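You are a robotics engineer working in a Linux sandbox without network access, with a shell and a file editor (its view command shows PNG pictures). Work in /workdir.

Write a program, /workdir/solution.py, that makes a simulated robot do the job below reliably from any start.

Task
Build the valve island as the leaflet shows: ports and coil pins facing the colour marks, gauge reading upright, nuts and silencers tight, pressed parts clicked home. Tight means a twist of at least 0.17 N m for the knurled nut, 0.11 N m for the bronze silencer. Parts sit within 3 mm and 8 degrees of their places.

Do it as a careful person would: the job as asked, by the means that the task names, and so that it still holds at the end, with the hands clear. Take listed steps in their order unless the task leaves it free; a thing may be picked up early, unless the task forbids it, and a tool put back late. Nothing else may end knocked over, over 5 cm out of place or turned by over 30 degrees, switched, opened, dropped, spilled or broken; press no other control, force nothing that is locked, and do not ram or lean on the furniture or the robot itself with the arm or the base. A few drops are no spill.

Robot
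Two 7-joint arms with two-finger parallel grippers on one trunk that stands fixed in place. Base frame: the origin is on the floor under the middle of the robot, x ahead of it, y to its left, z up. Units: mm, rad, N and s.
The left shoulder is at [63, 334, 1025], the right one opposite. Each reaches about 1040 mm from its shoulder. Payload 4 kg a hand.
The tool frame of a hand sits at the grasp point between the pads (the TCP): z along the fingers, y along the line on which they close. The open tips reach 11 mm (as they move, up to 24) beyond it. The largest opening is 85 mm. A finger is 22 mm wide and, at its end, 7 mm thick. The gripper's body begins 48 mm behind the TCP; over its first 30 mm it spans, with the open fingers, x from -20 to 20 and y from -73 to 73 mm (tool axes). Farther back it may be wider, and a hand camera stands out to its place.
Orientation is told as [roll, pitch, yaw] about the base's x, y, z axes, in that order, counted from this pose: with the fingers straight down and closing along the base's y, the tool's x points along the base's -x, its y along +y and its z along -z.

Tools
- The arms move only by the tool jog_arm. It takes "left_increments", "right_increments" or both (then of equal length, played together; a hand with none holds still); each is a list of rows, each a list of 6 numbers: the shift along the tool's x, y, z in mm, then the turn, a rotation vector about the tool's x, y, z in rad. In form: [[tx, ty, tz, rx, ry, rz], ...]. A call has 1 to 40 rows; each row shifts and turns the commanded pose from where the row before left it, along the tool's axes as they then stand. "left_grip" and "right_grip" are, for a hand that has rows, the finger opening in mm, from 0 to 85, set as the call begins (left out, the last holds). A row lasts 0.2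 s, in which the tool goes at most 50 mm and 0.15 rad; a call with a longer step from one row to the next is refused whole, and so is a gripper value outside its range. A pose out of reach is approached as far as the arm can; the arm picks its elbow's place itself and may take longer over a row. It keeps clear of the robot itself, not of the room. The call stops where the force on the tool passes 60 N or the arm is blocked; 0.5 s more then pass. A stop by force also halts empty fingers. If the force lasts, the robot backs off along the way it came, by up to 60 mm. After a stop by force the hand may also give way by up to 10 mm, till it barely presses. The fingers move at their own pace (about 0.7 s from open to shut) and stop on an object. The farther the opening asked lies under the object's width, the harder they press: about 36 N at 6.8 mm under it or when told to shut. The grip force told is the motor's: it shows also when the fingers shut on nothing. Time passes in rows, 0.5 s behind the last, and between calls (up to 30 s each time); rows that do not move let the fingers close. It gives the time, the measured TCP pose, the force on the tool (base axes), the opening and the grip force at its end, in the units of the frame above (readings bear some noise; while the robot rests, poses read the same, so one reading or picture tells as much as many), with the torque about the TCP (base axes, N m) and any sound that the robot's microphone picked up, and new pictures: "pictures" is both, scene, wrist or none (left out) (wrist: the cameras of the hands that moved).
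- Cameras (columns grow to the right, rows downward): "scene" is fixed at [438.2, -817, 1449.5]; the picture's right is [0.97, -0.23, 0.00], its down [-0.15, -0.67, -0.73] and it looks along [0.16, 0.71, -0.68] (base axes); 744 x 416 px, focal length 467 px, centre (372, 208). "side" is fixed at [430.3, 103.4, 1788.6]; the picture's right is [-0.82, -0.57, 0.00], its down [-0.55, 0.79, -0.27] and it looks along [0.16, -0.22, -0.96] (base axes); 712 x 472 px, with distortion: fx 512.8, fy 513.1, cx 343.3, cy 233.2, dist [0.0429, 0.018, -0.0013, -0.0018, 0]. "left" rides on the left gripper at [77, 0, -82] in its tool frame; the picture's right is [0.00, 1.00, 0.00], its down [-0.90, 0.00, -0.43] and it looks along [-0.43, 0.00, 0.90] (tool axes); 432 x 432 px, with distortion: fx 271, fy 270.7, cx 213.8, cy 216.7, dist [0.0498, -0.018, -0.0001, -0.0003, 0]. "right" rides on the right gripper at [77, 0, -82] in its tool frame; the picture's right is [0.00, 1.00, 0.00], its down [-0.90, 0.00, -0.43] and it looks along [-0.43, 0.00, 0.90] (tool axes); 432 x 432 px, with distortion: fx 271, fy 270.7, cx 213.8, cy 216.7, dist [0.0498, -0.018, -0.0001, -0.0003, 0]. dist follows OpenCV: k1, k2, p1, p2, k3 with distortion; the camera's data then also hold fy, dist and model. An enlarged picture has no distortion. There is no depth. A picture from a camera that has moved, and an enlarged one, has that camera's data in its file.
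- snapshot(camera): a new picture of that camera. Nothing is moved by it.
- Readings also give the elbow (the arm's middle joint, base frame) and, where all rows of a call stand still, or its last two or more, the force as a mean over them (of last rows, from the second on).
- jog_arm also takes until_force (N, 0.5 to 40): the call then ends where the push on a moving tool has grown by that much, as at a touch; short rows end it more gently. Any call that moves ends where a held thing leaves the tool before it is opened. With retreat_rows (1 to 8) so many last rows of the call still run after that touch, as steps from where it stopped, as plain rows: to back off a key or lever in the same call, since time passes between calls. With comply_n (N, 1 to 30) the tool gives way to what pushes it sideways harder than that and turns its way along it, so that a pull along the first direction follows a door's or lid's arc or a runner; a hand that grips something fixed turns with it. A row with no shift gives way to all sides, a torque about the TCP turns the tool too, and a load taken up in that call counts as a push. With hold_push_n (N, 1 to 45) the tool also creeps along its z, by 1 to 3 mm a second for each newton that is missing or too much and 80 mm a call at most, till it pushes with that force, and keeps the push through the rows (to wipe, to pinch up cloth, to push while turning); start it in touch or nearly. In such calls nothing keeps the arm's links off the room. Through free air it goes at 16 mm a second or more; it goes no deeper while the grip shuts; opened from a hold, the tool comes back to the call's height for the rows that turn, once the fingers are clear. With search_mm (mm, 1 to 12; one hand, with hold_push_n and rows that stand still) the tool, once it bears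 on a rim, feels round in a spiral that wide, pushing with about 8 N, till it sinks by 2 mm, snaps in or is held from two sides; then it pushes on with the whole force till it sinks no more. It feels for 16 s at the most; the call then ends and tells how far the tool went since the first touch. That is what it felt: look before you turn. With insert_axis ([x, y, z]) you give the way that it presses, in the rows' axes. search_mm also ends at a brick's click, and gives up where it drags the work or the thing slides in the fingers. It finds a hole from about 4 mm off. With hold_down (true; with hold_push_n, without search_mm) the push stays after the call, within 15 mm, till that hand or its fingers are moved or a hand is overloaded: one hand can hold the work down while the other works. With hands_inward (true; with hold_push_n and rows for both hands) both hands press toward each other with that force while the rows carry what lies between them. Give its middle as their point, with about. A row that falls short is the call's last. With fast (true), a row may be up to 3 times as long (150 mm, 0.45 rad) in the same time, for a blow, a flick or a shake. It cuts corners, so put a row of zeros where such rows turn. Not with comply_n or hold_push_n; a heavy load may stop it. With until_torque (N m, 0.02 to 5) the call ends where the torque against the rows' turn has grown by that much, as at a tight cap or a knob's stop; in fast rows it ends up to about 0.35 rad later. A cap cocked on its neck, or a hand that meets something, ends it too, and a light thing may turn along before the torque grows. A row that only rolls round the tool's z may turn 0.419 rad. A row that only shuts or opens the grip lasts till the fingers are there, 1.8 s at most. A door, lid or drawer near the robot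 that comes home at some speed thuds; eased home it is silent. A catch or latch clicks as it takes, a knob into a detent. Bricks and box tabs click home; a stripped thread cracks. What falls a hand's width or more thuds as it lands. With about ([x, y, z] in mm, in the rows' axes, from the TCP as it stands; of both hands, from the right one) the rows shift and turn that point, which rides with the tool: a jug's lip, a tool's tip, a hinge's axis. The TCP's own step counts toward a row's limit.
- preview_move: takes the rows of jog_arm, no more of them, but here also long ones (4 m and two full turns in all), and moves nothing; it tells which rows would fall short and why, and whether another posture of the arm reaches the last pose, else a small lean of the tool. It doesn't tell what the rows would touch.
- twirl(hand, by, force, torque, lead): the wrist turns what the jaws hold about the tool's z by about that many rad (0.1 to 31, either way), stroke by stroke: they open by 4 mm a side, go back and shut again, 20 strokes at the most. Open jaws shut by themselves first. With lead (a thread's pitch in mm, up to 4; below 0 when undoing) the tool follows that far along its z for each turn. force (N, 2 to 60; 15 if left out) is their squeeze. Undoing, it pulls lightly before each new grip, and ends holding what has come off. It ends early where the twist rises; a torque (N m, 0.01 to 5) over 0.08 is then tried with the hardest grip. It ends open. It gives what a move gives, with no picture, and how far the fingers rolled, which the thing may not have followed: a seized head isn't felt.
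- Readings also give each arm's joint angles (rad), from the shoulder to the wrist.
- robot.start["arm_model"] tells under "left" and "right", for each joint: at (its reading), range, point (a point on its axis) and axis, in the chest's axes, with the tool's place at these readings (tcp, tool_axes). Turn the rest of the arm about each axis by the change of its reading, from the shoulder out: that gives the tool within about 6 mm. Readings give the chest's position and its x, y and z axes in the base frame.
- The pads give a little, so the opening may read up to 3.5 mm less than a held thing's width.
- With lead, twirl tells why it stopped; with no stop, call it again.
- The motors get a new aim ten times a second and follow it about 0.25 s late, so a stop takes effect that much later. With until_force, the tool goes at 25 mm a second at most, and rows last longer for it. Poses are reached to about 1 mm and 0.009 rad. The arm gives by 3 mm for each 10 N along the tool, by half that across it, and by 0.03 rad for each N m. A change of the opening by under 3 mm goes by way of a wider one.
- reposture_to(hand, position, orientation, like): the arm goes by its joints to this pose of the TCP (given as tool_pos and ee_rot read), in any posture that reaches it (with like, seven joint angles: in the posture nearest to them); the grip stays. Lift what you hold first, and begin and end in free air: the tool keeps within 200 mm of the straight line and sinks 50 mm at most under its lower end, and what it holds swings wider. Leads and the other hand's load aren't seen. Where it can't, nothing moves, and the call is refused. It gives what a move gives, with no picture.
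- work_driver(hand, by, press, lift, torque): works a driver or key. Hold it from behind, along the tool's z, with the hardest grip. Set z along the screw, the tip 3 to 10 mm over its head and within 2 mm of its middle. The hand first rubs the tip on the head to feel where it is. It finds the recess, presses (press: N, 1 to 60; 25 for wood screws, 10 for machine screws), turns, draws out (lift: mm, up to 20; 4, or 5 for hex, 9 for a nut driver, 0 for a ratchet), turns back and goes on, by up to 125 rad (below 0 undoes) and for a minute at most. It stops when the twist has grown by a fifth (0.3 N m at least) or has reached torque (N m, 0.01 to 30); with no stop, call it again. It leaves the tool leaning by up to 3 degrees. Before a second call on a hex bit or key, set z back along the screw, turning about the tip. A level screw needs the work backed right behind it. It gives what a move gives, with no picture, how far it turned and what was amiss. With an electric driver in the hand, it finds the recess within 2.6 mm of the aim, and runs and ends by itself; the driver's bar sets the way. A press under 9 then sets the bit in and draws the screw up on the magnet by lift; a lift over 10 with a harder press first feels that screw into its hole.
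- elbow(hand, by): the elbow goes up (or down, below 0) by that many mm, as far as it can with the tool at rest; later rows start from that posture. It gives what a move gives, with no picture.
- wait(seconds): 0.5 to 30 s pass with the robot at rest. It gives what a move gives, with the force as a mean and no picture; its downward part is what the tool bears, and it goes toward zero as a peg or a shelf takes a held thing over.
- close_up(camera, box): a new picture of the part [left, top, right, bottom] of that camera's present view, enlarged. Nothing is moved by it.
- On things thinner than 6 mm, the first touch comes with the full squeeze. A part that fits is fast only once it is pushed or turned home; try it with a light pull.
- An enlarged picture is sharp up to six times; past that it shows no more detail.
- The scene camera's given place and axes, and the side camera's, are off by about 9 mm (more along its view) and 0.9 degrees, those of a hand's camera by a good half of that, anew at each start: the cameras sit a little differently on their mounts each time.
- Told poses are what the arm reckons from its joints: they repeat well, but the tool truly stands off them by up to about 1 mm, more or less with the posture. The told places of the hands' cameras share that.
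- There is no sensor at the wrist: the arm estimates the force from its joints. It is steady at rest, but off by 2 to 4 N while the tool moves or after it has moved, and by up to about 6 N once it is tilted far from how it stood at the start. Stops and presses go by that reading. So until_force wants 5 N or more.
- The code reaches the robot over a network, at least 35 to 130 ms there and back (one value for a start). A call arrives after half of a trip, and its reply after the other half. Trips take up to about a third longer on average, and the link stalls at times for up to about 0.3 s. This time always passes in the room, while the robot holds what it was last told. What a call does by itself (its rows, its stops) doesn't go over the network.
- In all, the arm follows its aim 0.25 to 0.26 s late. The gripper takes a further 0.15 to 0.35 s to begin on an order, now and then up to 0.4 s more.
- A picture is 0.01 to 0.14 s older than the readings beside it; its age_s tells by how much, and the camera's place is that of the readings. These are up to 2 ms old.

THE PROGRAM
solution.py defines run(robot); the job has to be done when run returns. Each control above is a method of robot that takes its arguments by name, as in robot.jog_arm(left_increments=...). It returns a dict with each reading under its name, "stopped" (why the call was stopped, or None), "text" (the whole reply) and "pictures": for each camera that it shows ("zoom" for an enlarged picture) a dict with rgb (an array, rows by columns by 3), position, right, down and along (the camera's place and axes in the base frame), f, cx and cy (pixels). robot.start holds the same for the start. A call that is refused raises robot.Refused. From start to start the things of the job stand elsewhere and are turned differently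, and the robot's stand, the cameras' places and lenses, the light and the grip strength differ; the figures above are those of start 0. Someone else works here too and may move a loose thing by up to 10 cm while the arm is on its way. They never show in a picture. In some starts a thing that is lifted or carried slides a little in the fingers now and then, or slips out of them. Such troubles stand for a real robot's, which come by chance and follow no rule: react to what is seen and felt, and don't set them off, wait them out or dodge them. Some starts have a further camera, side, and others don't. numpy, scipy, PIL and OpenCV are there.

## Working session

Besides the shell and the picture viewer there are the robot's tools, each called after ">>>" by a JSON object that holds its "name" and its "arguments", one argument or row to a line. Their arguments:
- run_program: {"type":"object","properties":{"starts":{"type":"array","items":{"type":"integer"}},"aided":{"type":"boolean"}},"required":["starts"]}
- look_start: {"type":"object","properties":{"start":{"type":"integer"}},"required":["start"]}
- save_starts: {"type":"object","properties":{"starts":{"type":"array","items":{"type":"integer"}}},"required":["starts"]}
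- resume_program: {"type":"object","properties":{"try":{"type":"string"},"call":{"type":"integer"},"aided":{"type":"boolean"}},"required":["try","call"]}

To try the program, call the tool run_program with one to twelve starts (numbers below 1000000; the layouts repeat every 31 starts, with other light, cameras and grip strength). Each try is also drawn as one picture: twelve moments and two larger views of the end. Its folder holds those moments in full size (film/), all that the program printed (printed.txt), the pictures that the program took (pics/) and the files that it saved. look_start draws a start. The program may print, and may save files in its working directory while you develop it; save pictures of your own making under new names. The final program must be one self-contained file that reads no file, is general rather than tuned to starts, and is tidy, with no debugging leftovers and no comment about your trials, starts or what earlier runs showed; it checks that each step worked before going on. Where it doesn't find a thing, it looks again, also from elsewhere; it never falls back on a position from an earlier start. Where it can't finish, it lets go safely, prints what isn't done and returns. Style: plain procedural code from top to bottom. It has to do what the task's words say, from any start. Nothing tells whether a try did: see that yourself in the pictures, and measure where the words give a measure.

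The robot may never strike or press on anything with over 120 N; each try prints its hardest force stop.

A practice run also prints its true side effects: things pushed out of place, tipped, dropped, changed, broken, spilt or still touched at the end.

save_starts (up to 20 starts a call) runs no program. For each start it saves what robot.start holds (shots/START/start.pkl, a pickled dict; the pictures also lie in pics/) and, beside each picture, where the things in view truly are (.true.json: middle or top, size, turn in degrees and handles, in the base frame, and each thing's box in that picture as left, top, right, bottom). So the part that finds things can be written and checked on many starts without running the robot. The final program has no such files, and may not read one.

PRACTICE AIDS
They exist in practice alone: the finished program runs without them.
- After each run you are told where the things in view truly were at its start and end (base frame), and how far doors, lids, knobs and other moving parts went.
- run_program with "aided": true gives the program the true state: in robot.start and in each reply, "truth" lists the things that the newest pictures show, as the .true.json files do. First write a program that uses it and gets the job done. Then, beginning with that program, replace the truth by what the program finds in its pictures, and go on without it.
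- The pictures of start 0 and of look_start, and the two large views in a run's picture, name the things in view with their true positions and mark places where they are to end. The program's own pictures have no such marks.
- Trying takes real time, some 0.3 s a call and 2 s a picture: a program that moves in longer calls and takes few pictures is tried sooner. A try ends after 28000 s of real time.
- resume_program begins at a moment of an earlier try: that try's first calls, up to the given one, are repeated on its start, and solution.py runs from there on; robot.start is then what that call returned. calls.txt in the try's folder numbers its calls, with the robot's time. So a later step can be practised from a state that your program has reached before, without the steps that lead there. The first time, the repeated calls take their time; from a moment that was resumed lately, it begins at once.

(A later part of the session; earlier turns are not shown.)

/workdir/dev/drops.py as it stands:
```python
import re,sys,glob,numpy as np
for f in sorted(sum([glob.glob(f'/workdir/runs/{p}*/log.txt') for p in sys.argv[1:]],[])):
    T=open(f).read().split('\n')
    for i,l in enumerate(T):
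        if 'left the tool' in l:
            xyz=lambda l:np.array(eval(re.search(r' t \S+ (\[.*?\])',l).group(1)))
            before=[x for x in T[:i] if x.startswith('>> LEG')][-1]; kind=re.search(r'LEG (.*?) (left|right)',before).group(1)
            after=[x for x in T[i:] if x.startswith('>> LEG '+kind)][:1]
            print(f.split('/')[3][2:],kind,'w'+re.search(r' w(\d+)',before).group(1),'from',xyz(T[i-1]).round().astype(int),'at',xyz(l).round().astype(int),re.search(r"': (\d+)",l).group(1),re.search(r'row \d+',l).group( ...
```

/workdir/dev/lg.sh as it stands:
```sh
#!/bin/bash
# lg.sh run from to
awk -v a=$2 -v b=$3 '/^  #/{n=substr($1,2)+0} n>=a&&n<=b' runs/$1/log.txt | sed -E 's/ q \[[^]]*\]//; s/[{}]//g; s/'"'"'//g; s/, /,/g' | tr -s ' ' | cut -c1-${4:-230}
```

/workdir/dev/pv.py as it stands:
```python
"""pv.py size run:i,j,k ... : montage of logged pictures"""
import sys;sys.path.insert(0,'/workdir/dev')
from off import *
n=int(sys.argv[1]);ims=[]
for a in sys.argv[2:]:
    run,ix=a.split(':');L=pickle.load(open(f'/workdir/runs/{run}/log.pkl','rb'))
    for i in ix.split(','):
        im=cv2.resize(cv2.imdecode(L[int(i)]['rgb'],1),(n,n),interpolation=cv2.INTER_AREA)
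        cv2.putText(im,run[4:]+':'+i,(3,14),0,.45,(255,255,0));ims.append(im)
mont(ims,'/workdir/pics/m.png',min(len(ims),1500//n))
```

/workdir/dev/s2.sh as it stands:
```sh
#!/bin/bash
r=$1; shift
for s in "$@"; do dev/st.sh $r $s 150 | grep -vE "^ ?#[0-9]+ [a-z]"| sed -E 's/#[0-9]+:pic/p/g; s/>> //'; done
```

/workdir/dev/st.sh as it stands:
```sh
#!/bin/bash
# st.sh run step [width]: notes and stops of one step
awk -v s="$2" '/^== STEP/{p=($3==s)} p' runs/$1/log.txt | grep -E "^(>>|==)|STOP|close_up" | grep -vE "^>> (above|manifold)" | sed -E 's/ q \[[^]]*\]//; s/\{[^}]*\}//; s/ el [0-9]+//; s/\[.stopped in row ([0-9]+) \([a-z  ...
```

```bash
cd /workdir && cat src/40_pictures.py src/42_edges.py src/45_manifold.py src/50_finding.py
```

```text
# ---------------------------------------------------------------- pictures

FAINT_EDGE = 0.6        # a step in tone that counts as half an edge


def tones(rgb):
    """The picture smoothed and evenly exposed, with its dark tones spread."""
    return np.sqrt(cv2.GaussianBlur(np.float32(rgb * (120 / max(np.median(rgb), 1))), (0, 0), 0.7))


def photograph(hand, point=None, radius=0.0):
    """A picture from a hand's camera: its whole view, or enlarged round a point."""
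    lens = world["lens"][hand]
    size = lens["rgb"].shape[0]
    frame = [0, 0, size, size]
    if point is not None:
        x, y, z = apply(inv(tool_pose(hand) @ CAMERA_MOUNT @ world["mount error"][hand]), point)
        half = np.clip(lens["f"] * radius / z, size / 12, size / 2)
        u, v = np.clip([lens["cx"] + lens["f"] * x / z, lens["cy"] + lens["f"] * y / z], half, size - half)
        frame = [int(u - half), int(v - half), int(u - half) + int(2 * half), int(v - half) + int(2 * half)]
    shot = command("close_up", camera=hand, box=frame)["pictures"]["zoom"]
    told = shift(*shot["position"])
    told[:3, :3] = np.c_[shot["right"], shot["down"], shot["along"]]
    return {"rgb": shot["rgb"], "f": shot["f"], "centre": np.array([shot["cx"], shot["cy"]]) - 0.5,
            "zoom": shot["f"] / lens["f"], "tones": tones(shot["rgb"]),
            "told": told, "camera": told @ world["mount error"][hand],
            "tool": tool_pose(hand), "fingers": placed(finger_solids(reading(hand, "width")), tool_pose(hand))}


def project(picture, points):
    local = (np.asarray(points, float) - picture["camera"][:3, 3]) @ picture["camera"][:3, :3]
    return picture["centre"] + picture["f"] * local[..., :2] / np.maximum(local[..., 2:], 1.0)


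def on_level(picture, pixels, z):
    """Where the rays through pixels meet a level plane."""
    flat = (np.asarray(pixels, float) - picture["centre"]) / picture["f"]
    rays = np.concatenate([flat, np.ones_like(flat[..., :1])], -1) @ picture["camera"][:3, :3].T
    eye = picture["camera"][:3, 3]
    return eye + rays * (z - eye[2]) / rays[..., 2:]


def sample(image, pixels):
    pixels = pixels.astype(np.float32)
    return cv2.remap(image, pixels[..., 0], pixels[..., 1], cv2.INTER_LINEAR)


def grid(half_x, half_y, step):
    """Points of the plane z = 0, with x along the rows and y along the columns."""
    x, y = np.meshgrid(np.arange(-half_x, half_x + step / 2, step),
                       np.arange(-half_y, half_y + step / 2, step), indexing="ij")
    return np.dstack([x, y, np.zeros_like(x)])


def best_match(image, pattern):
    """How well the pattern fits at best, and how many rows and columns off the middle it does."""
    scores = np.nan_to_num(cv2.matchTemplate(image, pattern, cv2.TM_CCOEFF_NORMED))
    inner = scores[1:-1, 1:-1]
    i, j = np.add(np.unravel_index(inner.argmax(), inner.shape), 1)
    offset = []
    for (a, b, c), index, size in ((scores[i - 1:i + 2, j], i, scores.shape[0]),
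                                   (scores[i, j - 1:j + 2], j, scores.shape[1])):
        offset.append(index - (size - 1) / 2 + np.clip((c - a) / (4 * b - 2 * a - 2 * c + 1e-9), -1, 1))
    return float(scores[i, j]), np.array(offset)
def silhouette(picture, solids, grow=0):
    """The pixels that the solids cover."""
    mask = np.zeros(picture["rgb"].shape[:2], np.uint8)
    for body in solids:
        corners = body["corners"]
        depth = apply(inv(picture["camera"]), corners)[:, 2] - 10
        if depth.min() < 0:
            cuts = [a + (b - a) * da / (da - db) for a, da in zip(corners, depth) if da > 0
                    for b, db in zip(corners, depth) if db < 0]
            corners = np.vstack([corners[depth > 0], *cuts])
        if len(corners):
            hull = cv2.convexHull(np.round(16 * project(picture, corners)).astype(np.int32))
            cv2.fillConvexPoly(mask, hull, 1, cv2.LINE_8, 4)
    return cv2.dilate(mask, disc(grow)) > 0


def disc(radius):
    return (norm(grid(int(radius), int(radius), 1), axis=2) <= radius + 0.3).astype(np.uint8)


def outline(picture, solids, pose, screens):
    """Points of the edges that show, the edges' directions, and the share that no screen hides."""
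    eye = apply(inv(pose), picture["camera"][:3, 3])
    edges = np.vstack([body["edges"] for body in solids])
    first, second = (np.sum((eye - edges[:, :3]) * edges[:, k:k + 3], 1) > 0 for k in (6, 9))
    edges = edges[(first != second) | (first & (edges[:, 12] == 0))]
    edges = edges[~hidden(edges[:, :3], eye, solids)]
    points = apply(pose, edges[:, :3])
    pixels = project(picture, points)
    shows = (pixels > 3).all(1) & (pixels < len(picture["rgb"]) - 4).all(1)
    shows &= ~hidden(points + 3 * unit(picture["camera"][:3, 3] - points), picture["camera"][:3, 3], screens, -1.5)
    return points[shows], edges[shows, 3:6] @ pose[:3, :3].T, shows.mean()


def fit_edges(picture, solids, pose, screens, frame, play, reaches=(4.0, 2.0, 1.0), faint=FAINT_EDGE):
    """Draws a thing's pose to the edges in a picture.

    'play' is how far it may shift along and turn about the frame's axes (mm, degrees). Gives the
    pose, the share of its edges that the picture bears out, and the share that is in view.
    """
    stiffness = np.diag(1 / np.maximum(np.r_[play[:3], np.radians(play[3:])], 1e-4) ** 2)
    pixel = apply(inv(picture["camera"]), frame[:3, 3])[2] / picture["f"]
    step = max(pixel / 2, 0.15)
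    guess, change, score, share = pose, np.zeros(6), 0.0, 0.0
    for reach in reaches:
        points, directions, share = outline(picture, solids, pose, screens)
        if len(points) < 15:
            return guess, 0.0, share
        pixels = project(picture, points)
        along = (project(picture, points + 0.1 * directions) - pixels) * 10 * pixel
        across = unit(along)[:, ::-1] * [1, -1]
        offsets = step * np.arange(-int(2 * reach / step) - 9, int(2 * reach / step) + 10)
        profiles = sample(picture["tones"], pixels[:, None] + across[:, None] * offsets[:, None] / pixel)
        slopes = norm(profiles[:, 4:] - profiles[:, :-4], axis=2)
        before, slopes, after = slopes[:, :-2], slopes[:, 1:-1], slopes[:, 2:]
        peaks = (slopes > before) & (slopes >= after)
        offsets = offsets[3:-3] + peaks * step * (after - before) / (4 * slopes - 2 * before - 2 * after + 1e-6)
        sharp = slopes - cv2.erode(slopes, np.ones((1, 13), np.uint8))
        grain = np.median(sharp[peaks]) if peaks.any() else 0
        strength = peaks * sharp ** 2 / (sharp ** 2 + np.clip(5 * grain, faint, FAINT_EDGE) ** 2)
        rates = np.stack([np.sum((project(picture, apply(frame @ twist(nudge) @ inv(frame), points)) - pixels)
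                                 * across, 1) for nudge in 1e-3 * np.eye(6)], 1) * 1e3 * pixel
        lengths, begun = norm(along, axis=1), change
        for width in np.geomspace(reach, max(reach * 0.4, 0.7 * pixel), 6):
            misses = offsets - (rates @ (change - begun))[:, None]
            votes = strength * np.exp(-0.5 * (misses / width) ** 2)
            weights = votes * (lengths / (votes.sum(1) + 0.3))[:, None] / (0.5 + width) ** 2
            change = change + np.linalg.solve((rates.T * weights.sum(1)) @ rates + stiffness,
                                              rates.T @ np.sum(weights * misses, 1) - stiffness @ change)
        pose = frame @ twist(change) @ inv(frame) @ guess
        score = float(votes.max(1) @ lengths / lengths.sum())
    return pose, score, share
# ---------------------------------------------------------------- the manifold, and the cameras' true mounts

def manifold_paint(points):
    """The colours of the manifold's top at points of its frame."""
    x, y = points[..., 0], points[..., 1]
    paint = np.empty(points.shape, np.float32)
    paint[:] = 100, 104, 110
    paint[(abs(x) < 52) & (y < 135) & (y > -251)] = 140, 140, 136
    marks = [(175, 55, 50), (190, 155, 45), (45, 130, 70), (55, 85, 165), (45, 45, 45)]
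    for station, mark in zip(STATIONS, marks):
        paint[(abs(x) < 15) & (abs(y - station) < 9)] = 40
        paint[(abs(x + 48) < 4.5) & (abs(y - station) < 12)] = mark
        for dot in (-9, 0, 9):
            paint[np.hypot(x - dot, y - station) < 3] = 88
    for port in (GAUGE_PORT, AIR_PORT):
        paint[abs(np.hypot(x - port[0], y - port[1]) - 7) < 2] = 75, 145, 195
    return paint


def spot_manifold(picture):
    """The manifold's rough pose in a picture from above, and how well it fits."""
    middle = on_level(picture, picture["centre"], BENCH_HEIGHT + MANIFOLD_HEIGHT)
    pattern = cv2.blur(manifold_paint(grid(60, 204, 3) + [0, -58, 0]), (2, 2))
    image = cv2.blur(picture["rgb"].astype(np.float32), (3, 3))
    found = []
    for heading in range(-60, 61, 2):
        frame = shift(*middle) @ turn("z", heading)
        score, offset = best_match(sample(image, project(picture, apply(frame, grid(300, 330, 3)))), pattern)
        found.append((score, frame @ shift(3 * offset[0], 3 * offset[1] + 58)))
    return max(found, key=lambda item: item[0])


def spot_gaskets(picture, manifold, reach):
    """The stations whose gaskets show, each with the pixel of its middle."""
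    pattern = cv2.GaussianBlur(manifold_paint(grid(18, 13, 0.25))[..., 1], (0, 0), 1.5)
    grey = picture["rgb"].mean(2).astype(np.float32)
    seen = []
    for station in STATIONS:
        frame = manifold @ shift(y=station)
        patch = sample(grey, project(picture, apply(frame, grid(18 + reach, 13 + reach, 0.25))))
        score, offset = best_match(patch, pattern)
        if score > (0.8 if reach > 5 else 0.92):
            seen.append((station, project(picture, apply(frame, np.r_[offset * 0.25, 0]))))
    return seen


def solve_mount(pictures, manifold):
    """The camera's error on its mount, the manifold's pose and the misfit that is left, in mm."""
    def poses(values):
        return twist(values[:6]), manifold @ shift(*values[6:9]) @ turn("z", values[9])

    def misfits(values, sightings):
        error, pose = poses(values)
        result = [values[:6] / [60, 60, 60, 0.1, 0.1, 0.1], values[8:9]]
        for picture, station, pixel in sightings:
            point = apply(pose, [0, station, 0])
            scale = norm(point - picture["told"][:3, 3]) / picture["f"]
            result.append((project({**picture, "camera": picture["told"] @ error}, point) - pixel) * scale)
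        return np.concatenate(result)

    values = np.zeros(10)
    for reach in (22, 8, 2):
        error, pose = poses(values)
        sightings = [(picture, *seen) for picture in pictures
                     for seen in spot_gaskets({**picture, "camera": picture["told"] @ error}, pose, reach)]
        if len(sightings) < 8:
            return error, pose, np.inf
        solution = least_squares(misfits, values, args=(sightings,), loss="soft_l1", f_scale=0.5, x_scale="jac")
        values = solution.x
    return (*poses(values), float(np.std(solution.fun[7:])))
# ---------------------------------------------------------------- finding the things

LEAST_SCORE = 0.22
SURE_SCORE = 0.34
DBG=0


def find_leaflet(pictures):
    """The leaflet's pose: where its white margin stands out most from what is round it."""
    foot = [[[0, y, z] for z in (5, -3)] for y in range(-200, 201, 20)]
    sides = [[[0, side * y, z] for y in (207.5, 212.5)] for side in (-1, 1) for z in range(8, 70, 6)]
    pictures = [picture for picture in pictures if apply(inv(world["bench"]), picture["camera"][:3, 3])[0] > -100]
    best = world["bench"] @ shift(100, -52, -MANIFOLD_HEIGHT)
    for pairs, spans, step in ((foot, (51, 0, 75), 3), (foot + sides, (3, 160, 3), 3),
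                               (foot + sides, (6, 6, 12), 3), (foot + sides, (3, 3, 3), 1)):
        xs, ys, angles = (np.arange(-span, span + 1, step) for span in spans)
        poses = [best @ shift(x, y) @ turn("z", angle / 5) for x in xs for y in ys for angle in angles]
        points = np.array([apply(pose @ turn("y", LEAFLET_LEAN), pairs) for pose in poses])
        contrast = np.zeros(len(poses))
        for picture in pictures:
            inside, outside = (sample(picture["tones"].mean(2), project(picture, points[:, :, k])) for k in (0, 1))
            contrast += np.sum(np.clip(inside - outside, -1, 3) * (inside * outside > 10), 1)
        best = poses[contrast.argmax()]
    return best @ turn("y", LEAFLET_LEAN)


def fixtures():
    return placed([MANIFOLD, BLOCK], world["bench"]) + placed([LEAFLET], world["leaflet"])


def screens_near(point, own=None):
    """What may stand between a camera and a part at this point."""
    near = [part for part in world["parts"] if part is not own and norm(part["pose"][:3, 3] - point) < 130]
    return fixtures() + [body for part in near for body in solids_of(part)[:4]]


def solids_of(part):
    return placed(SOLIDS[part["kind"]], part["pose"])


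def colour_maps(picture):
    """For each colour of the parts: 1 where it shows, 0 where not, 1/2 where a fixed thing has it too."""
    bench, leaflet, zoom = world["bench"], world["leaflet"], picture["zoom"]
    fingers = silhouette(picture, picture["fingers"], 7 * zoom)
    pale = silhouette(picture, fixtures() + placed([LEAFLET_FOOT], leaflet), 2 * zoom)
    elsewhere = ~silhouette(picture, placed([BENCH], bench))
    elsewhere = cv2.dilate(elsewhere.astype(np.uint8), disc(5)) > 0
    printed = silhouette(picture, placed([LEAFLET_PRINT], leaflet))
    marks, rings, gaskets = (silhouette(picture, placed(solids, bench), 2 * zoom) for solids in MANIFOLD_PAINTED)
    known = {"black": marks | gaskets | fingers, "blue": marks | rings}

    rgb = picture["tones"] ** 2
    bare = ~(fingers | pale | elsewhere)
    rgb = rgb / np.median(rgb[bare] if bare.sum() > 2000 else rgb[~fingers], 0) * np.float32([0.96, 1.0, 1.06])
    hue, saturation, value = cv2.split(cv2.cvtColor(rgb, cv2.COLOR_RGB2HSV))
    bare = np.float32(bare & (saturation < 0.25) & (value > 0.7) & (value < 1.8))
    window = (int(91 * zoom),) * 2
    value /= (cv2.blur(value * bare, window) + 0.02) / (cv2.blur(bare, window) + 0.02)
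    shows = {"white": (value > 1.22) & (saturation < 0.2),
             "red": (abs(wrapped(hue)) < 16) & (saturation > 0.35),
             "bronze": (hue > 18) & (hue < 40) & (saturation > 0.25),
             "yellow": (hue >= 40) & (hue < 70) & (saturation > 0.2),
             "green": (hue > 110) & (hue < 175) & (saturation > 0.27),
             "blue": (hue > 205) & (hue < 240) & (saturation > 0.35),
             "black": np.clip((0.72 - value) / 0.33, 0, 1.1) * (saturation < 0.3)}
    known["white"] = pale & ~rimmed_discs(value, picture["f"] / (picture["camera"][2, 3] - BENCH_HEIGHT - 50))
    return {colour: np.float32(mask * np.where(known.get(colour, marks) | printed | elsewhere, 0.5, 1))
            for colour, mask in shows.items()}


def rimmed_discs(value, scale):
    """Where a dark rim parts a pale disc of the dial's size from its surroundings."""
    pale = np.uint8((value > 1.1) & (value > 0.8 * cv2.dilate(value, disc(3))))
    mask = np.zeros_like(pale)
    for contour in cv2.findContours(pale, cv2.RETR_LIST, cv2.CHAIN_APPROX_SIMPLE)[0]:
        hull = cv2.convexHull(contour)
        radius = cv2.minEnclosingCircle(hull)[1]
        if 14 < radius / scale < 24 and cv2.contourArea(hull) > 2.5 * radius ** 2:
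            cv2.fillConvexPoly(mask, hull, 1)
    return cv2.dilate(mask, disc(1)) > 0


def settled(kind, pose, level):
    """The pose raised or lowered till the part rests on a level."""
    return shift(z=level - apply(pose, corners_of(SOLIDS[kind]))[:, 2].min()) @ pose


def attitudes(kind, upright, step=12):
    """The ways in which a part can stand, or else lie or lean."""
    if upright:
        tilts = [np.eye(4)]
    elif kind in ROUND:
        tilts = [turn("y", angle) for angle in ((90, 180) if kind == "nut" else (30, 60, 90, 180))]
    else:
        tilts = [turn("x", 90), turn("x", -90), turn("y", 90)] + [turn("x", 180)] * (kind in ("coil", "plate"))
    return [turn("z", heading) @ tilt for tilt in tilts
            for heading in ([0] if kind in ROUND and abs(tilt[2, 2]) > 0.99 else range(0, 360, step))]


def key_colour(kind, pose):
    return "black" if kind == "gauge" and tilt_of(pose) > 75 else KEY_COLOUR[kind]


def stencil(window, kind, pose):
    """1 where the part shows its key colour and -1 round that, scaled so that a full match sums to 1."""
    mask = np.zeros(window["rgb"].shape[:2], np.uint8)
    for body in sorted(placed(SOLIDS[kind], pose), key=lambda body: body["corners"][:, 2].mean()):
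        hull = cv2.convexHull(np.round(16 * project(window, body["corners"])).astype(np.int32))
        cv2.fillConvexPoly(mask, hull, int(body["colour"] == key_colour(kind, pose)), cv2.LINE_8, 4)
    ring = cv2.dilate(mask, np.ones((5, 5), np.uint8)) - mask
    return np.float32(mask / max(mask.sum(), 100) - 0.6 * ring / max(ring.sum(), 1))


def window_on(picture, point, half):
    """A square of the picture round a point, at one pixel to the mm."""
    f = apply(inv(picture["camera"]), point)[2]
    window = {"camera": picture["camera"], "f": f, "centre": np.zeros(2), "rgb": grid(half, half, 1)}
    window["centre"] = half - project(window, point)
    window["pixels"] = picture["centre"] + (window["rgb"][..., 1::-1] + half - window["centre"]) * picture["f"] / f
    return window


def shows_dial(kind, pose):
    return kind == "gauge" and tilt_of(pose) < 45


def read_needle(picture, pose):
    """The gauge's pose, turned about its stem as its red needle shows."""
    angles = np.radians(np.arange(360))[:, None]
    radii = np.arange(4.0, 13.0, 0.5)
    dial = np.dstack([radii * np.cos(angles), radii * np.sin(angles), np.full((360, len(radii)), DIAL_HEIGHT)])
    redness = (sample(picture["tones"], project(picture, apply(pose, dial))) @ [1, -0.55, -0.55]).mean(1)
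    redness = sum(np.roll(redness, step) * (6 - abs(step)) for step in range(-5, 6))
    return pose @ turn("z", redness.argmax() - NEEDLE_HEADING)


def may_stand_in_hole(kind, pose):
    return (kind in STEM_LENGTH and tilt_of(pose) < 45 and pose[2, 3] > BENCH_HEIGHT + 3
            and top_under(pose[:3, 3]) > BENCH_HEIGHT)


def could_rest(part):
    """Whether something bears the part, and its body keeps out of the manifold and the block."""
    if may_stand_in_hole(part["kind"], part["pose"]):
        return part["level"] > top_under(part["pose"][:3, 3]) - 18
    return part["level"] <= top_under(centre_of(part)) and all(point[2] > top_under(point) for point in core_of(part))


def examine(picture, maps, kind, pose, level, screens, reaches=(4.0, 2.0, 1.0)):
    """Fits a part that rests near this pose, and scores it by its edges and colour."""
    sway = 10 * (kind in ROUND and 10 < tilt_of(pose) < 80)
    sunk = may_stand_in_hole(kind, pose)
    pose, edges, share = fit_edges(picture, SOLIDS[kind], pose, screens, shift(*apply(pose, middle_of(kind))),
                                   [6, 6, 4 * sunk, sway, sway, 12], reaches)
    level = max(pose[2, 3], BENCH_HEIGHT + 4) if sunk else level
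    if kind in ROUND:
        heading = np.degrees(np.arctan2(pose[1, 2], pose[0, 2])) if abs(pose[2, 2]) < 0.999 else 0
        pose = shift(*pose[:3, 3]) @ turn("z", heading) @ turn("y", tilt_of(pose))
    pose = settled(kind, pose, level)
    if shows_dial(kind, pose):
        pose = read_needle(picture, pose)
    window = window_on(picture, apply(pose, middle_of(kind)), 45)
    colour = float(np.sum(stencil(window, kind, pose) * sample(maps[key_colour(kind, pose)], window["pixels"])))
    return {"kind": kind, "pose": pose, "level": level, "score": edges * max(colour, 0), "share": share,
            "range": window["f"], "fitted": False, "edges": edges, "dbg": (edges, colour)}


def guesses_for(picture, maps, kind, pixel, level, upright):
    """Poses of a part that match the patch of colour at a pixel, the best first."""
    point = on_level(picture, pixel, level + (middle_of(kind)[2] if upright else 15))
    half = 42 if kind == "plate" or "valve" in kind else 28
    small, large = window_on(picture, point, half), window_on(picture, point, half + 24)
    patches = {colour: sample(maps[colour], large["pixels"]) for colour in maps}
    guesses = []
    for attitude in attitudes(kind, upright):
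        pose = settled(kind, attitude, level)
        middle = apply(pose, middle_of(kind))
        pose = shift(*on_level(picture, pixel, middle[2]) - middle) @ pose
        middle = apply(pose, middle_of(kind))
        scores = cv2.matchTemplate(patches[key_colour(kind, pose)], stencil(small, kind, pose), cv2.TM_CCORR)
        _, score, _, corner = cv2.minMaxLoc(scores)
        guesses.append((score, shift(*on_level(large, project(small, middle) + corner, middle[2]) - middle) @ pose))
    guesses.sort(key=lambda guess: -guess[0])
    return [pose for score, pose in guesses[:12 if upright else 40] if score > max(0.35, 0.75 * guesses[0][0])]


def top_under(point):
    """The level of the manifold, block or bench under a point."""
    return max([BENCH_HEIGHT] + [body["corners"][:, 2].max() for body in fixtures()[:2]
                                 if (body["normals"][:4] @ point < body["offsets"][:4]).all()])


def identify(picture, maps, kinds, pixel, upright):
    """The part that best explains a patch of colour."""
    tops = {top_under(on_level(picture, pixel, BENCH_HEIGHT + height)) for height in (35, 50)} - {BENCH_HEIGHT}
    screens = picture["fingers"] + screens_near(on_level(picture, pixel, BENCH_HEIGHT))
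    rough = [examine(picture, maps, kind, pose, level, screens, (3.0,)) for kind in kinds
             for level in {BENCH_HEIGHT, *tops, *(top - upright * STEM_LENGTH.get(kind, 0) for top in tops)}
             for pose in guesses_for(picture, maps, kind, pixel, level, upright)]
    rough = [part for part in rough if part["share"] > 0.5 and could_rest(part)]
    rough.sort(key=lambda part: -part["score"])
    found = [examine(picture, maps, part["kind"], part["pose"], part["level"], screens)
             for part in rough[:4 if upright else 8]]
    found = [part for part in found if upright or tilt_of(part["pose"]) > 12]
    return max(found, key=lambda part: part["score"], default={"score": 0.0})


def worth(part):
    """How far a sighting can be trusted."""
    return part["score"] * part["share"] / np.sqrt(part["range"])


def take_stock(picture, thorough=True, anew=None):
    """Brings the list of loose parts up to date with what a picture shows.

    Whatever is near the point 'anew' is made out from scratch.
    """
    maps = colour_maps(picture)
    doubted = []
    for part in sorted((part for part in world["parts"] if not part["fitted"]), key=worth):
        screens = picture["fingers"] + screens_near(part["pose"][:3, 3], part)
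        if outline(picture, SOLIDS[part["kind"]], part["pose"], screens)[2] > 0.75 * part["share"]:
            seen = {**part, **examine(picture, maps, part["kind"], part["pose"], part["level"], screens)}
            faintly = seen["score"] > LEAST_SCORE or seen["edges"] > 0.4
            if anew is not None and norm(centre_of(part) - anew) < 22:
                forget(part)
                doubted += [seen] * faintly
            elif seen["score"] > SURE_SCORE and seen["edges"] > 0.5:
                if worth(seen) > 0.9 * worth(part) or norm(centre_of(seen) - centre_of(part)) > 4:
                    part.update(seen)
            elif seen["edges"] < 0.5 and (seen["range"] < 1.3 * part["range"] or seen["score"] < 0.3 * LEAST_SCORE):
                forget(part)
                doubted += [max(part, seen, key=worth)] * faintly
    add_new_parts(picture, maps, thorough)
    for part in doubted:
        rivals = [other for other in world["parts"] if not other["fitted"] and clash(part, other)]
        if all(worth(part) > worth(other) for other in rivals):
            for other in rivals:
                forget(other)
            world["parts"].append(part)
    for kind in SOLIDS:
        ranked = sorted(parts_of(kind), key=lambda part: -part["score"])
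        for part in ranked[COUNT[kind]:]:
            if part["score"] < SURE_SCORE:
                forget(part)


def parts_of(kind):
    return [part for part in world["parts"] if part["kind"] == kind]


def add_new_parts(picture, maps, thorough):
    """Explains the patches of colour that no known part accounts for."""
    margin = 4 * picture["zoom"]
    explained = silhouette(picture, [body for part in world["parts"] for body in solids_of(part)], margin)
    border = np.pad(np.zeros(np.subtract(explained.shape, 24), bool), 12, constant_values=True)
    blind = silhouette(picture, picture["fingers"], 10) | border
    blur = 4 * picture["f"] / (picture["camera"][2, 3] - BENCH_HEIGHT)
    for colour in maps:
        kinds = [kind for kind in SOLIDS if KEY_COLOUR[kind] == colour]
        fresh = maps[colour] ** 2 * ~explained
        seeds = (cv2.GaussianBlur(fresh, (0, 0), blur) - 0.6 * cv2.blur(fresh, (int(14 * blur),) * 2)) * ~blind
        while seeds.max() > 0.35:
            maps[colour][explained] = np.minimum(maps[colour][explained], 0.25)
            pixel = cv2.minMaxLoc(seeds)[3]
            cv2.circle(seeds, pixel, int(5 * blur), 0, -1)
            part = identify(picture, maps, kinds, pixel, True)
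            if thorough and part["score"] < 0.45:
                lacking = [kind for kind in kinds + ["gauge"] * (colour == "black")
                           if sum(other["score"] > SURE_SCORE for other in parts_of(kind)) < COUNT[kind]]
                lying = identify(picture, maps, lacking, pixel, False)
                part = lying if lying["score"] > 1.15 * part["score"] else part
            if DBG: print('   seed', colour, pixel, part["score"] and (part["kind"], round(part["score"], 2), np.round(part["dbg"], 2), round(part["share"], 2), round(tilt_of(part["pose"]))))
            if part["score"] > LEAST_SCORE:
                world["parts"].append(part)
                explained |= silhouette(picture, solids_of(part), margin)
                seeds[explained] = 0


def centre_of(part):
    return apply(part["pose"], middle_of(part["kind"]))


def core_of(part):
    """A few points well inside a part."""
    return np.array([0.8 * body["corners"].mean(0) + 0.2 * centre_of(part) for body in solids_of(part)[:3]])


def clash(part, other):
    """Whether two sightings take up the same room."""
    return (norm(centre_of(part) - centre_of(other)) < 20
            or norm(core_of(part)[:, None] - core_of(other), axis=2).min() < 11)


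def forget(part):
    world["parts"] = [other for other in world["parts"] if other is not part]
```

```bash
cd /workdir && dev/lg.sh 021_start67 268 276 330; echo; dev/lg.sh 021_start70 232 237 330;  dev/lg.sh 021_start70 306 311 330; python3 dev/drops.py 01 020
```

```text
 #268 fetch/can_reach/in_reach preview_move [every row is in reach]
>> LEG coil left c7.3 w22 o36/36 180/-40>0/50 [571.76 219.53 752. ] tilt90 score0.60
 #269 pick_up/travel/move left: 10,left_grip: 36.0 t 449.4 [535.6,220.4,814.8] 180/-40 F [2.9,0.7,0.3] M -0.05 w 36.4 0.0 el 1208 
 #270 fetch/pick_up close_up pic79
>> confirm coil 0.69 1.0 [1.61 0.36 0. ]
 #271 fetch/pick_up/feel_way left: 10,until_force: 10 t 452.1 [536.9,219.6,773.1] 180/-40 F [3.7,0.0,-1.9] M 0.04 w 36.4 0.1 el 1169 
 #272 fetch/pick_up/set_fingers left: 1,left_grip: 0.0 t 453.3 [536.9,219.6,773.1] 180/-40 F [4.0,-0.6,-1.5] M 0.06 w 22.0 43.8 el 1169 
 #273 carry/travel/move left: 30 t 459.0 [652.1,23.1,897.5] -39/35 F [3.5,1.3,-1.3] M -0.07 w 0.0 35.3 el 1121 STOP [heard: thud,thud,stopped in row 25 (left hand): the held thing left the tool; the commanded pose is now the measured one]
 #274 clear_hand/move left: 2 t 459.9 [652.2,23.6,899.7] -39/35 F [3.2,0.2,-1.3] M -0.08 w 0.0 35.8 el 1123 
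 #275 look_at/can_reach/in_reach preview_move [every row is in reach]
 #276 look_at/travel/move left: 7,left_grip: 85.0 t 462.2 [620.1,44.1,924.7] -27/30 F [2.7,0.9,0.0] M -0.09 w 85.2 0.0 el 1108 

 #232 fetch/pick_up close_up pic68
>> confirm nut 0.8 1.0 [ 0.07 0.03 -0. ]
 #233 fetch/pick_up/feel_way left: 7,until_force: 10 t 417.2 [620.5,-143.6,768.9] -60/30 F [1.2,0.7,0.9] M -0.1 w 38.4 0.0 el 1117 
 #234 fetch/pick_up/set_fingers left: 1,left_grip: 0.0 t 418.6 [621.3,-143.4,769.6] -60/30 F [1.1,0.1,0.8] M -0.06 w 24.4 32.6 el 1117 
 #235 carry/travel/move left: 13 t 421.1 [660.6,-27.6,889.3] -40/28 F [1.8,1.2,0.6] M -0.19 w 0.0 23.7 el 1213 STOP [heard: thud,stopped in row 9 (left hand): the held thing left the tool; the commanded pose is now the measured one]
 #236 clear_hand/move left: 2 t 422.1 [658.3,-30.7,899.3] -41/28 F [1.4,0.8,0.5] M -0.19 w 0.0 22.9 el 1218 [heard: thud,thud]
 #237 look_at/can_reach/in_reach preview_move [every row is in reach]
 #306 fetch/pick_up close_up pic77
>> confirm nut 0.76 1.0 [ 0. -0.28 0. ]
 #307 fetch/pick_up/feel_way right: 7,until_force: 10 t 555.6 [665.3,-562.8,768.5] 10/30 F [0.2,-0.2,-0.4] M -0.05 w 38.4 0.0 el 1182 
 #308 fetch/pick_up/set_fingers right: 1,right_grip: 0.0 t 557.0 [665.2,-562.9,768.9] 10/30 F [0.9,0.5,-0.4] M -0.03 w 23.2 32.3 el 1182 
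 #309 carry/travel/move right: 18 t 559.0 [674.9,-456.2,896.0] 17/29 F [1.6,5.3,-1.5] M -0.41 w 0.0 24.8 el 1249 STOP [stopped in row 7 (right hand): the held thing left the tool; the commanded pose is now the measured one]
 #310 clear_hand/move right: 2 t 560.0 [674.2,-463.5,899.9] 17/29 F [1.6,-0.1,-1.8] M -0.03 w 0.0 24.9 el 1252 
 #311 look_at/can_reach/in_reach preview_move [every row is in reach]
2_start1 nut w24 from [676  67 770] at [713  75 887] 9 row 7  -> ['[685  64 740 ] tilt0']
2_start1 coupling w23 from [ 732 -296  789] at [ 727 -282  846] 17 row 7  -> []
3_start3 silencer w19 from [641 -88 814] at [621 -88 839] 7 row 7  -> ['[642 -87 775] tilt0']
3_start3 silencer w19 from [643 -87 821] at [626 -87 840] 7 row 6  -> ['[642 -87 775] tilt0']
3_start3 silencer w19 from [643 -87 821] at [627 -88 841] 7 row 6  -> ['[642 -87  775] tilt0']
3_start3 silencer w19 from [643 -87 822] at [626 -88 839] 7 row 6  -> ['[642 -87 775] tilt0']
3_start3 silencer w19 from [644 -87 821] at [626 -88 840] 7 row 6  -> ['[642 -87 775] tilt0']
3_start3 silencer w19 from [643 -87 820] at [624 -88 839] 7 row 6  -> ['[642 -87 775] tilt0']
3_start3 silencer w19 from [643 -87 821] at [624 -88 838] 7 row 6  -> ['[642 -87 775] tilt0']
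3_start3 silencer w19 from [643 -87 821] at [626 -90 839] 7 row 6  -> ['[642 -87 775] tilt0']
3_start3 silencer w19 from [644 -87 820] at [627 -89 839] 7 row 6  -> ['[642 -87 775] tilt0']
3_start3 silencer w19 from [643 -87 820] at [626 -87 840] 7 row 6  -> ['[642 -87 775] tilt0']
3_start3 silencer w19 from [643 -87 821] at [624 -86 840] 7 row 6  -> []
3_start8 nut w24 from [ 665 -559  769] at [ 677 -352  896] 19 row 10 thud -> ['[ 637 -561  740 ] tilt0']
3_start8 silencer w19 from [ 670 -187  815] at [ 660 -191  846] 4 row 4  -> ['[ 691  -188   776] tilt0']
6_start31 nut w24 from [595  97 769] at [648  89 886] 17 row 9  -> ['[ 575 -221  740 ] tilt0']
6_start35 nut w24 from [ 731 -492  769] at [ 719 -247  895] 17 row 11 thudthud -> ['[ 860 -427  740 ] tilt0']
9_start17 coil w22 from [470 -64 773] at [499 -31 868] 19 row 7  -> ['[642 190 740 ] tilt0']
9_start17 silencer w20 from [ 492 -240  786] at [ 620 -168  841] 8 row 7  -> ['[ 621 -243   740  ] tilt0']
9_start18 yellow valve w30 from [526 327 770] at [561 249 858] 19 row 8  -> ['[594 324 755  ] tilt90']
9_start19 yellow valve w9 from [755 310 801] at [749 289 930] 36 row 7  -> ['[738 330 740  ] tilt0']
9_start19 silencer w20 from [ 644 -210  811] at [ 648 -231  840] 3 row 3  -> ['[ 641 -188  773] tilt0']
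9_start19 silencer w20 from [ 635 -205  837] at [ 633 -214  840] 2 row 2  -> ['[ 641 -188  773] tilt0']
9_start21 silencer w20 from [ 649 -109  812] at [ 658 -128  849] 3 row 3  -> ['[642 -87 773] tilt0']
9_start22 coil w22 from [ 532 -187  774] at [ 546 -168  866] 30 row 7  -> ['[615 251  740 ] tilt0']
9_start25 blue valve w30 from [518 231 769] at [531 186 899] 27 row 8  -> ['[531 261 755  ] tilt90']
9_start25 coil w22 from [610 317 774] at [606 197 900] 14 row 8  -> ['[515   1 740 ] tilt0']Traceback (most recent call last):
  File "/workdir/dev/drops.py", line 7, in <module>
    before=[x for x in T[:i] if x.startswith('>> LEG')][-1]; kind=re.search(r'LEG (.*?) (left|right)',before).group(1)
           ~~~~~~~~~~~~~~~~~~~~~~~~~~~~~~~~~~~~~~~~~~~~^^^^
IndexError: list index out of range
```

```bash
cd /workdir && cat dev/mkres.py; cat dev/ed.py; grep -n "== STEP" runs/021_start70/log.txt | head -20; sed -n 233,237p runs/021_start70/calls.txt | cut -c1-400; grep "== STEP" runs/021_start67/log.txt | tail -4; dev/s2.sh 021_start68 9 10 11 12 | cut -c1-200
```

```text
"""mkres.py run step [extra dev files]: build a solution.py that resumes at a step"""
import sys,pickle,base64,zlib,subprocess
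run,step=sys.argv[1],int(sys.argv[2])
call,st,lens=pickle.load(open(f'/workdir/runs/{run}/snap.pkl','rb'))[step]
if '--leaflet' in sys.argv:
    sys.argv.remove('--leaflet');sys.path.insert(0,'/workdir/dev');import off
    L=off.load(run);w=pickle.loads(st);w['leaflet']=off.find_leaflet([l for l in L if l['tag']=='survey_views'][:8]);st=pickle.dumps(w)
blob=base64.b64encode(zlib.compress(pickle.dumps((st,lens)))).decode()
open('/workdir/dev/res.py','w').write(f'''import base64,zlib
_st,_lens=pickle.loads(zlib.decompress(base64.b64decode("{blob}")))
def get_bearings():
    world.update(pickle.loads(_st));world['lens']=_lens;_N[0]={call};map_terrain()
def bring_forward(): pass
_ds2=do_step
def do_step(kind,place):
    if STEPS.index((kind,place))>={step}: _ds2(kind,place)
_run2=run
def run(robot):
    robot.start.setdefault('pictures',{{}});_run2(robot)
''')
subprocess.run(['/workdir/mk.sh','dev/res.py']+sys.argv[3:]);print('call',call)
def rep(p,*pairs):
    p='/workdir/'+p;s=open(p).read()
    for a,b in zip(pairs[::2],pairs[1::2]):
        assert s.count(a)==1,(s.count(a),a)
        s=s.replace(a,b)
    open(p,'w').write(s)
def func(p,name,new):
    import re
    p='/workdir/'+p;s=open(p).read()
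    m=re.search(r'^def '+name+r'\(.*?(?=\n\n\n|\Z)',s,re.S|re.M);assert m,name
    s=s[:m.start()]+new.strip('\n')+s[m.end():]
    open(p,'w').write(re.sub(r'\n{4,}','\n\n\n',s).strip('\n')+'\n')
48:== STEP 0 red valve call 47 t 78.8 real 180 parts 17
79:== STEP 1 yellow valve call 69 t 146.0 real 254 parts 17
109:== STEP 2 green valve call 90 t 179.0 real 296 parts 17
136:== STEP 3 blue valve call 108 t 214.1 real 353 parts 17
164:== STEP 4 plate call 127 t 249.2 real 398 parts 17
192:== STEP 5 coil call 146 t 273.2 real 424 parts 17
219:== STEP 6 coil call 165 t 302.1 real 455 parts 17
245:== STEP 7 coil call 183 t 326.5 real 486 parts 17
274:== STEP 8 coil call 204 t 359.6 real 525 parts 17
303:== STEP 9 nut call 225 t 394.9 real 563 parts 17
388:== STEP 10 nut call 298 t 537.5 real 715 parts 16
474:== STEP 11 nut call 372 t 663.9 real 889 parts 16
565:== STEP 12 nut call 449 t 782.3 real 1030 parts 16
233 417.2 s jog_arm
234 418.6 s jog_arm
235 421.1 s jog_arm
236 422.1 s jog_arm
237 422.4 s preview_move
== STEP 5 coil call 144 t 235.5 real 355 parts 17
== STEP 6 coil call 164 t 271.2 real 398 parts 17
== STEP 7 coil call 182 t 298.4 real 430 parts 17
== STEP 8 coil call 201 t 330.7 real 465 parts 17
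== STEP 9 nut call 244 t 391.0 real 541 parts 17
p70 p71 LEG nut left c0.1 w24 o38/38 -60/20>0/20 [574.78 113.48 740.1 ] tilt0 score0.69
p72 confirm nut 0.75 1.0 [-0.18 0.18 -0. ]
p73 in hand nut 0.79 [ 0.16 -0.03 0.01] [ 0.01 0.09 -0. ]
touch [ 0.07 -0.41 7.36 0. -0. 0. ]
climb 23.2 24.0
twist 0.46
p74 sits nut 0.81 [ 0.1 -0.21 0.15] [ 0.01 -0.02 0. ]
== STEP 10 nut call 320 t 525.1 real 691 parts 17
p75 p76 LEG nut left c0.9 w24 o38/38 -70/30>-20/30 [ 576.76 -238.37 740.1 ] tilt0 score0.68
p77 confirm nut 0.79 1.0 [-0.1 -0.32 0. ]
p78 p79 p80 LEG nut right c0.9 w24 o38/38 50/30>60/30 [ 540.01 -287.67 740.1 ] tilt0 score0.64
p81 confirm nut 0.01 1.0 [-2.07 1.27 -0. ]
p82 p83 p84 p85 LEG nut right c11.9 w24 o38/38 -0/22>70/22 STAGE [ 787.06 -190.29 740.1 ] tilt0 score0.65
p86 confirm nut 0.74 1.0 [0.03 0.02 0. ]
p87 in hand nut 0.71 [-0.18 -0.69 0.08] [-0.07 0.12 0.02]
p88 p89 LEG nut left c0.2 w24 o38/38 -70/20>0/20 [555.98 -0.64 740.1 ] tilt0 score0.69
p90 confirm nut 0.72 1.0 [ 0.21 -0.02 0. ]
p91 in hand nut 0.8 [ 0.93 -0.05 -0.1 ] [ 0. 0.12 -0. ]
touch [ 0.65 0.1 7.54 -0. -0.01 0.01]
climb 23.2 24.5
twist 0.46
p92 sits nut 0.8 [0.3 0.1 0.02] [0.07 0.01 0. ]
== STEP 11 nut call 426 t 719.2 real 961 parts 16
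p93 p94 LEG nut left c0.9 w24 o38/38 -60/30>-20/30 [ 626.02 -218.8 740.1 ] tilt0 score0.51
p95 confirm nut 0.71 1.0 [-0.65 -0.74 -0. ]
p96 in hand nut 0.68 [ 0.73 -0.17 -0.05] [-0.01 -0.07 -0.01]
touch [ 0.15 -0.71 0.39 0. 0. 0. ]
p97 sits nut 0.84 [-0.27 0.42 -0.27] [0.11 0.01 0. ]
== STEP 12 nut call 614 t 1000.0 real 1288 parts 16
p98 p99 p100 p101 p102 p103 p104 p105 p106 p107 LEG nut right c0.3 w24 o38/38
p108 confirm nut 0.75 1.0 [ 0.05 0.02 -0. ]
p109 in hand nut 0.7 [ 0.47 -1.05 0.13] [-0.05 0.05 -0.02]
touch [ 0.43 0.14 7.76 -0. -0. -0. ]
climb 23.2 24.0
twist 0.6
p110 sits nut 0.79 [ 0.41 -0.08 0.15] [-0.02 -0.02 -0. ]
```

```bash
cd /workdir && dev/lg.sh 021_start68 434 452 260; cat runs/021_start68/printed.txt; ls runs/021_start68; python3 dev/pv.py 500 021_start68:96,97,109,110 | tail -1
```

```text
 #434 pick_up/travel/move left: 17,left_grip: 38.0 t 735.3 [622.1,-213.0,794.7] -60/30 F [1.5,2.2,-0.7] M -0.15 w 38.0 0.1 el 1142 
 #435 fetch/pick_up close_up pic95
>> confirm nut 0.71 1.0 [-0.65 -0.74 -0. ]
 #436 fetch/pick_up/feel_way left: 7,until_force: 10 t 737.8 [622.4,-213.1,768.9] -60/30 F [1.3,0.7,-0.4] M -0.11 w 38.0 0.1 el 1127 
 #437 fetch/pick_up/set_fingers left: 1,left_grip: 0.0 t 739.3 [622.4,-213.2,769.4] -60/30 F [1.9,0.6,-0.1] M -0.18 w 23.2 39.8 el 1127 
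 #438 carry/travel/move left: 13 t 742.7 [699.9,33.5,893.1] -20/30 F [1.6,0.7,-2.1] M -0.03 w 23.2 39.6 el 1272 
 #439 fit_load/lead_in close_up pic96
>> in hand nut 0.68 [ 0.73 -0.17 -0.05] [-0.01 -0.07 -0.01]
>> manifold 0.6 0.63 [-0.26 -0.35 -0.1 ]
 #440 fit_load/lead_in/move left: 4 t 744.7 [719.0,25.8,879.2] -20/30 F [0.3,2.3,-0.6] M -0.06 w 23.2 39.8 el 1254 
 #441 fit_load/lead_in/move left: 2 t 745.8 [719.6,27.3,880.4] -20/30 F [1.3,1.8,-0.6] M -0.06 w 23.2 39.4 el 1254 
 #442 fit_load/lead_in/move left: 2 t 746.8 [719.1,26.1,880.3] -20/30 F [1.1,1.6,-0.5] M -0.04 w 23.2 39.9 el 1255 
>> above [ 0.29 -0.26 17.22 -0. -0. 0. ]
 #443 fit_load/lead_in/feel_way left: 8,until_force: 6 t 749.0 [719.1,25.6,863.5] -20/30 F [1.9,1.6,2.5] M -0.11 w 23.2 39.8 el 1248 
>> touch [ 0.15 -0.71 0.39 0. 0. 0. ]
 #444 fit_load/start_thread left: 6 t 750.8 [721.7,30.0,863.3] -60/30 F [1.1,2.1,3.3] M -0.13 w 23.2 39.9 el 1165 
 #445 start_thread/let_go/set_fingers left: 1,left_grip: 33.0 t 752.4 [721.7,30.0,863.3] -60/30 F [1.4,1.0,-0.8] M -0.08 w 33.2 0.1 el 1166 
 #446 start_thread/let_go/move left: 2 t 753.4 [721.5,29.3,890.3] -60/30 F [1.4,2.6,-0.3] M -0.19 w 33.2 0.1 el 1180 
 #447 screw_home/can_reach/in_reach preview_move [every row is in reach]
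 #448 screw_home/travel/move left: 9,left_grip: 33.0 t 756.0 [719.1,26.1,897.7] -20/25 F [0.6,1.9,-0.4] M -0.16 w 33.2 0.1 el 1247 
 #449 fit_load/screw_home/move left: 3 t 757.2 [719.9,25.7,862.8] -20/25 F [1.5,1.3,-0.2] M -0.04 w 33.2 0.1 el 1230 
 #450 screw_home/roll_down/move left: 2 t 758.2 [719.3,26.9,862.7] -20/25 F [1.6,1.3,-0.3] M -0.06 w 33.2 0.0 el 1232 
 #451 fit_load/screw_home/roll_down left: 36,left_grip: 26.5 t 767.2 [718.8,25.7,864.0] -20/25 F [0.4,1.9,0.1] M 0.01 w 26.0 0.1 el 1232 
 #452 fit_load/screw_home/roll_down left: 36,left_grip: 26.5 t 775.0 [719.1,26.0,863.5] -20/25 F [1.2,1.4,-1.1] M 0.02 w 26.0 0.1 el 1233 
Not done: a nut did not stand the twist asked for.
t 1317 real 1642 cpu 168 ['#96 stopped in row 9 (left hand): the held thing left ', '2green valvex2', '#330 stopped in row 8 (left hand): the held thing left ', '10nutx4', '15gaugex2']
calls.txt
film
film.png
log.pkl
log.txt
pics
printed.txt
snap.pkl
solution.py
world.pkl
```

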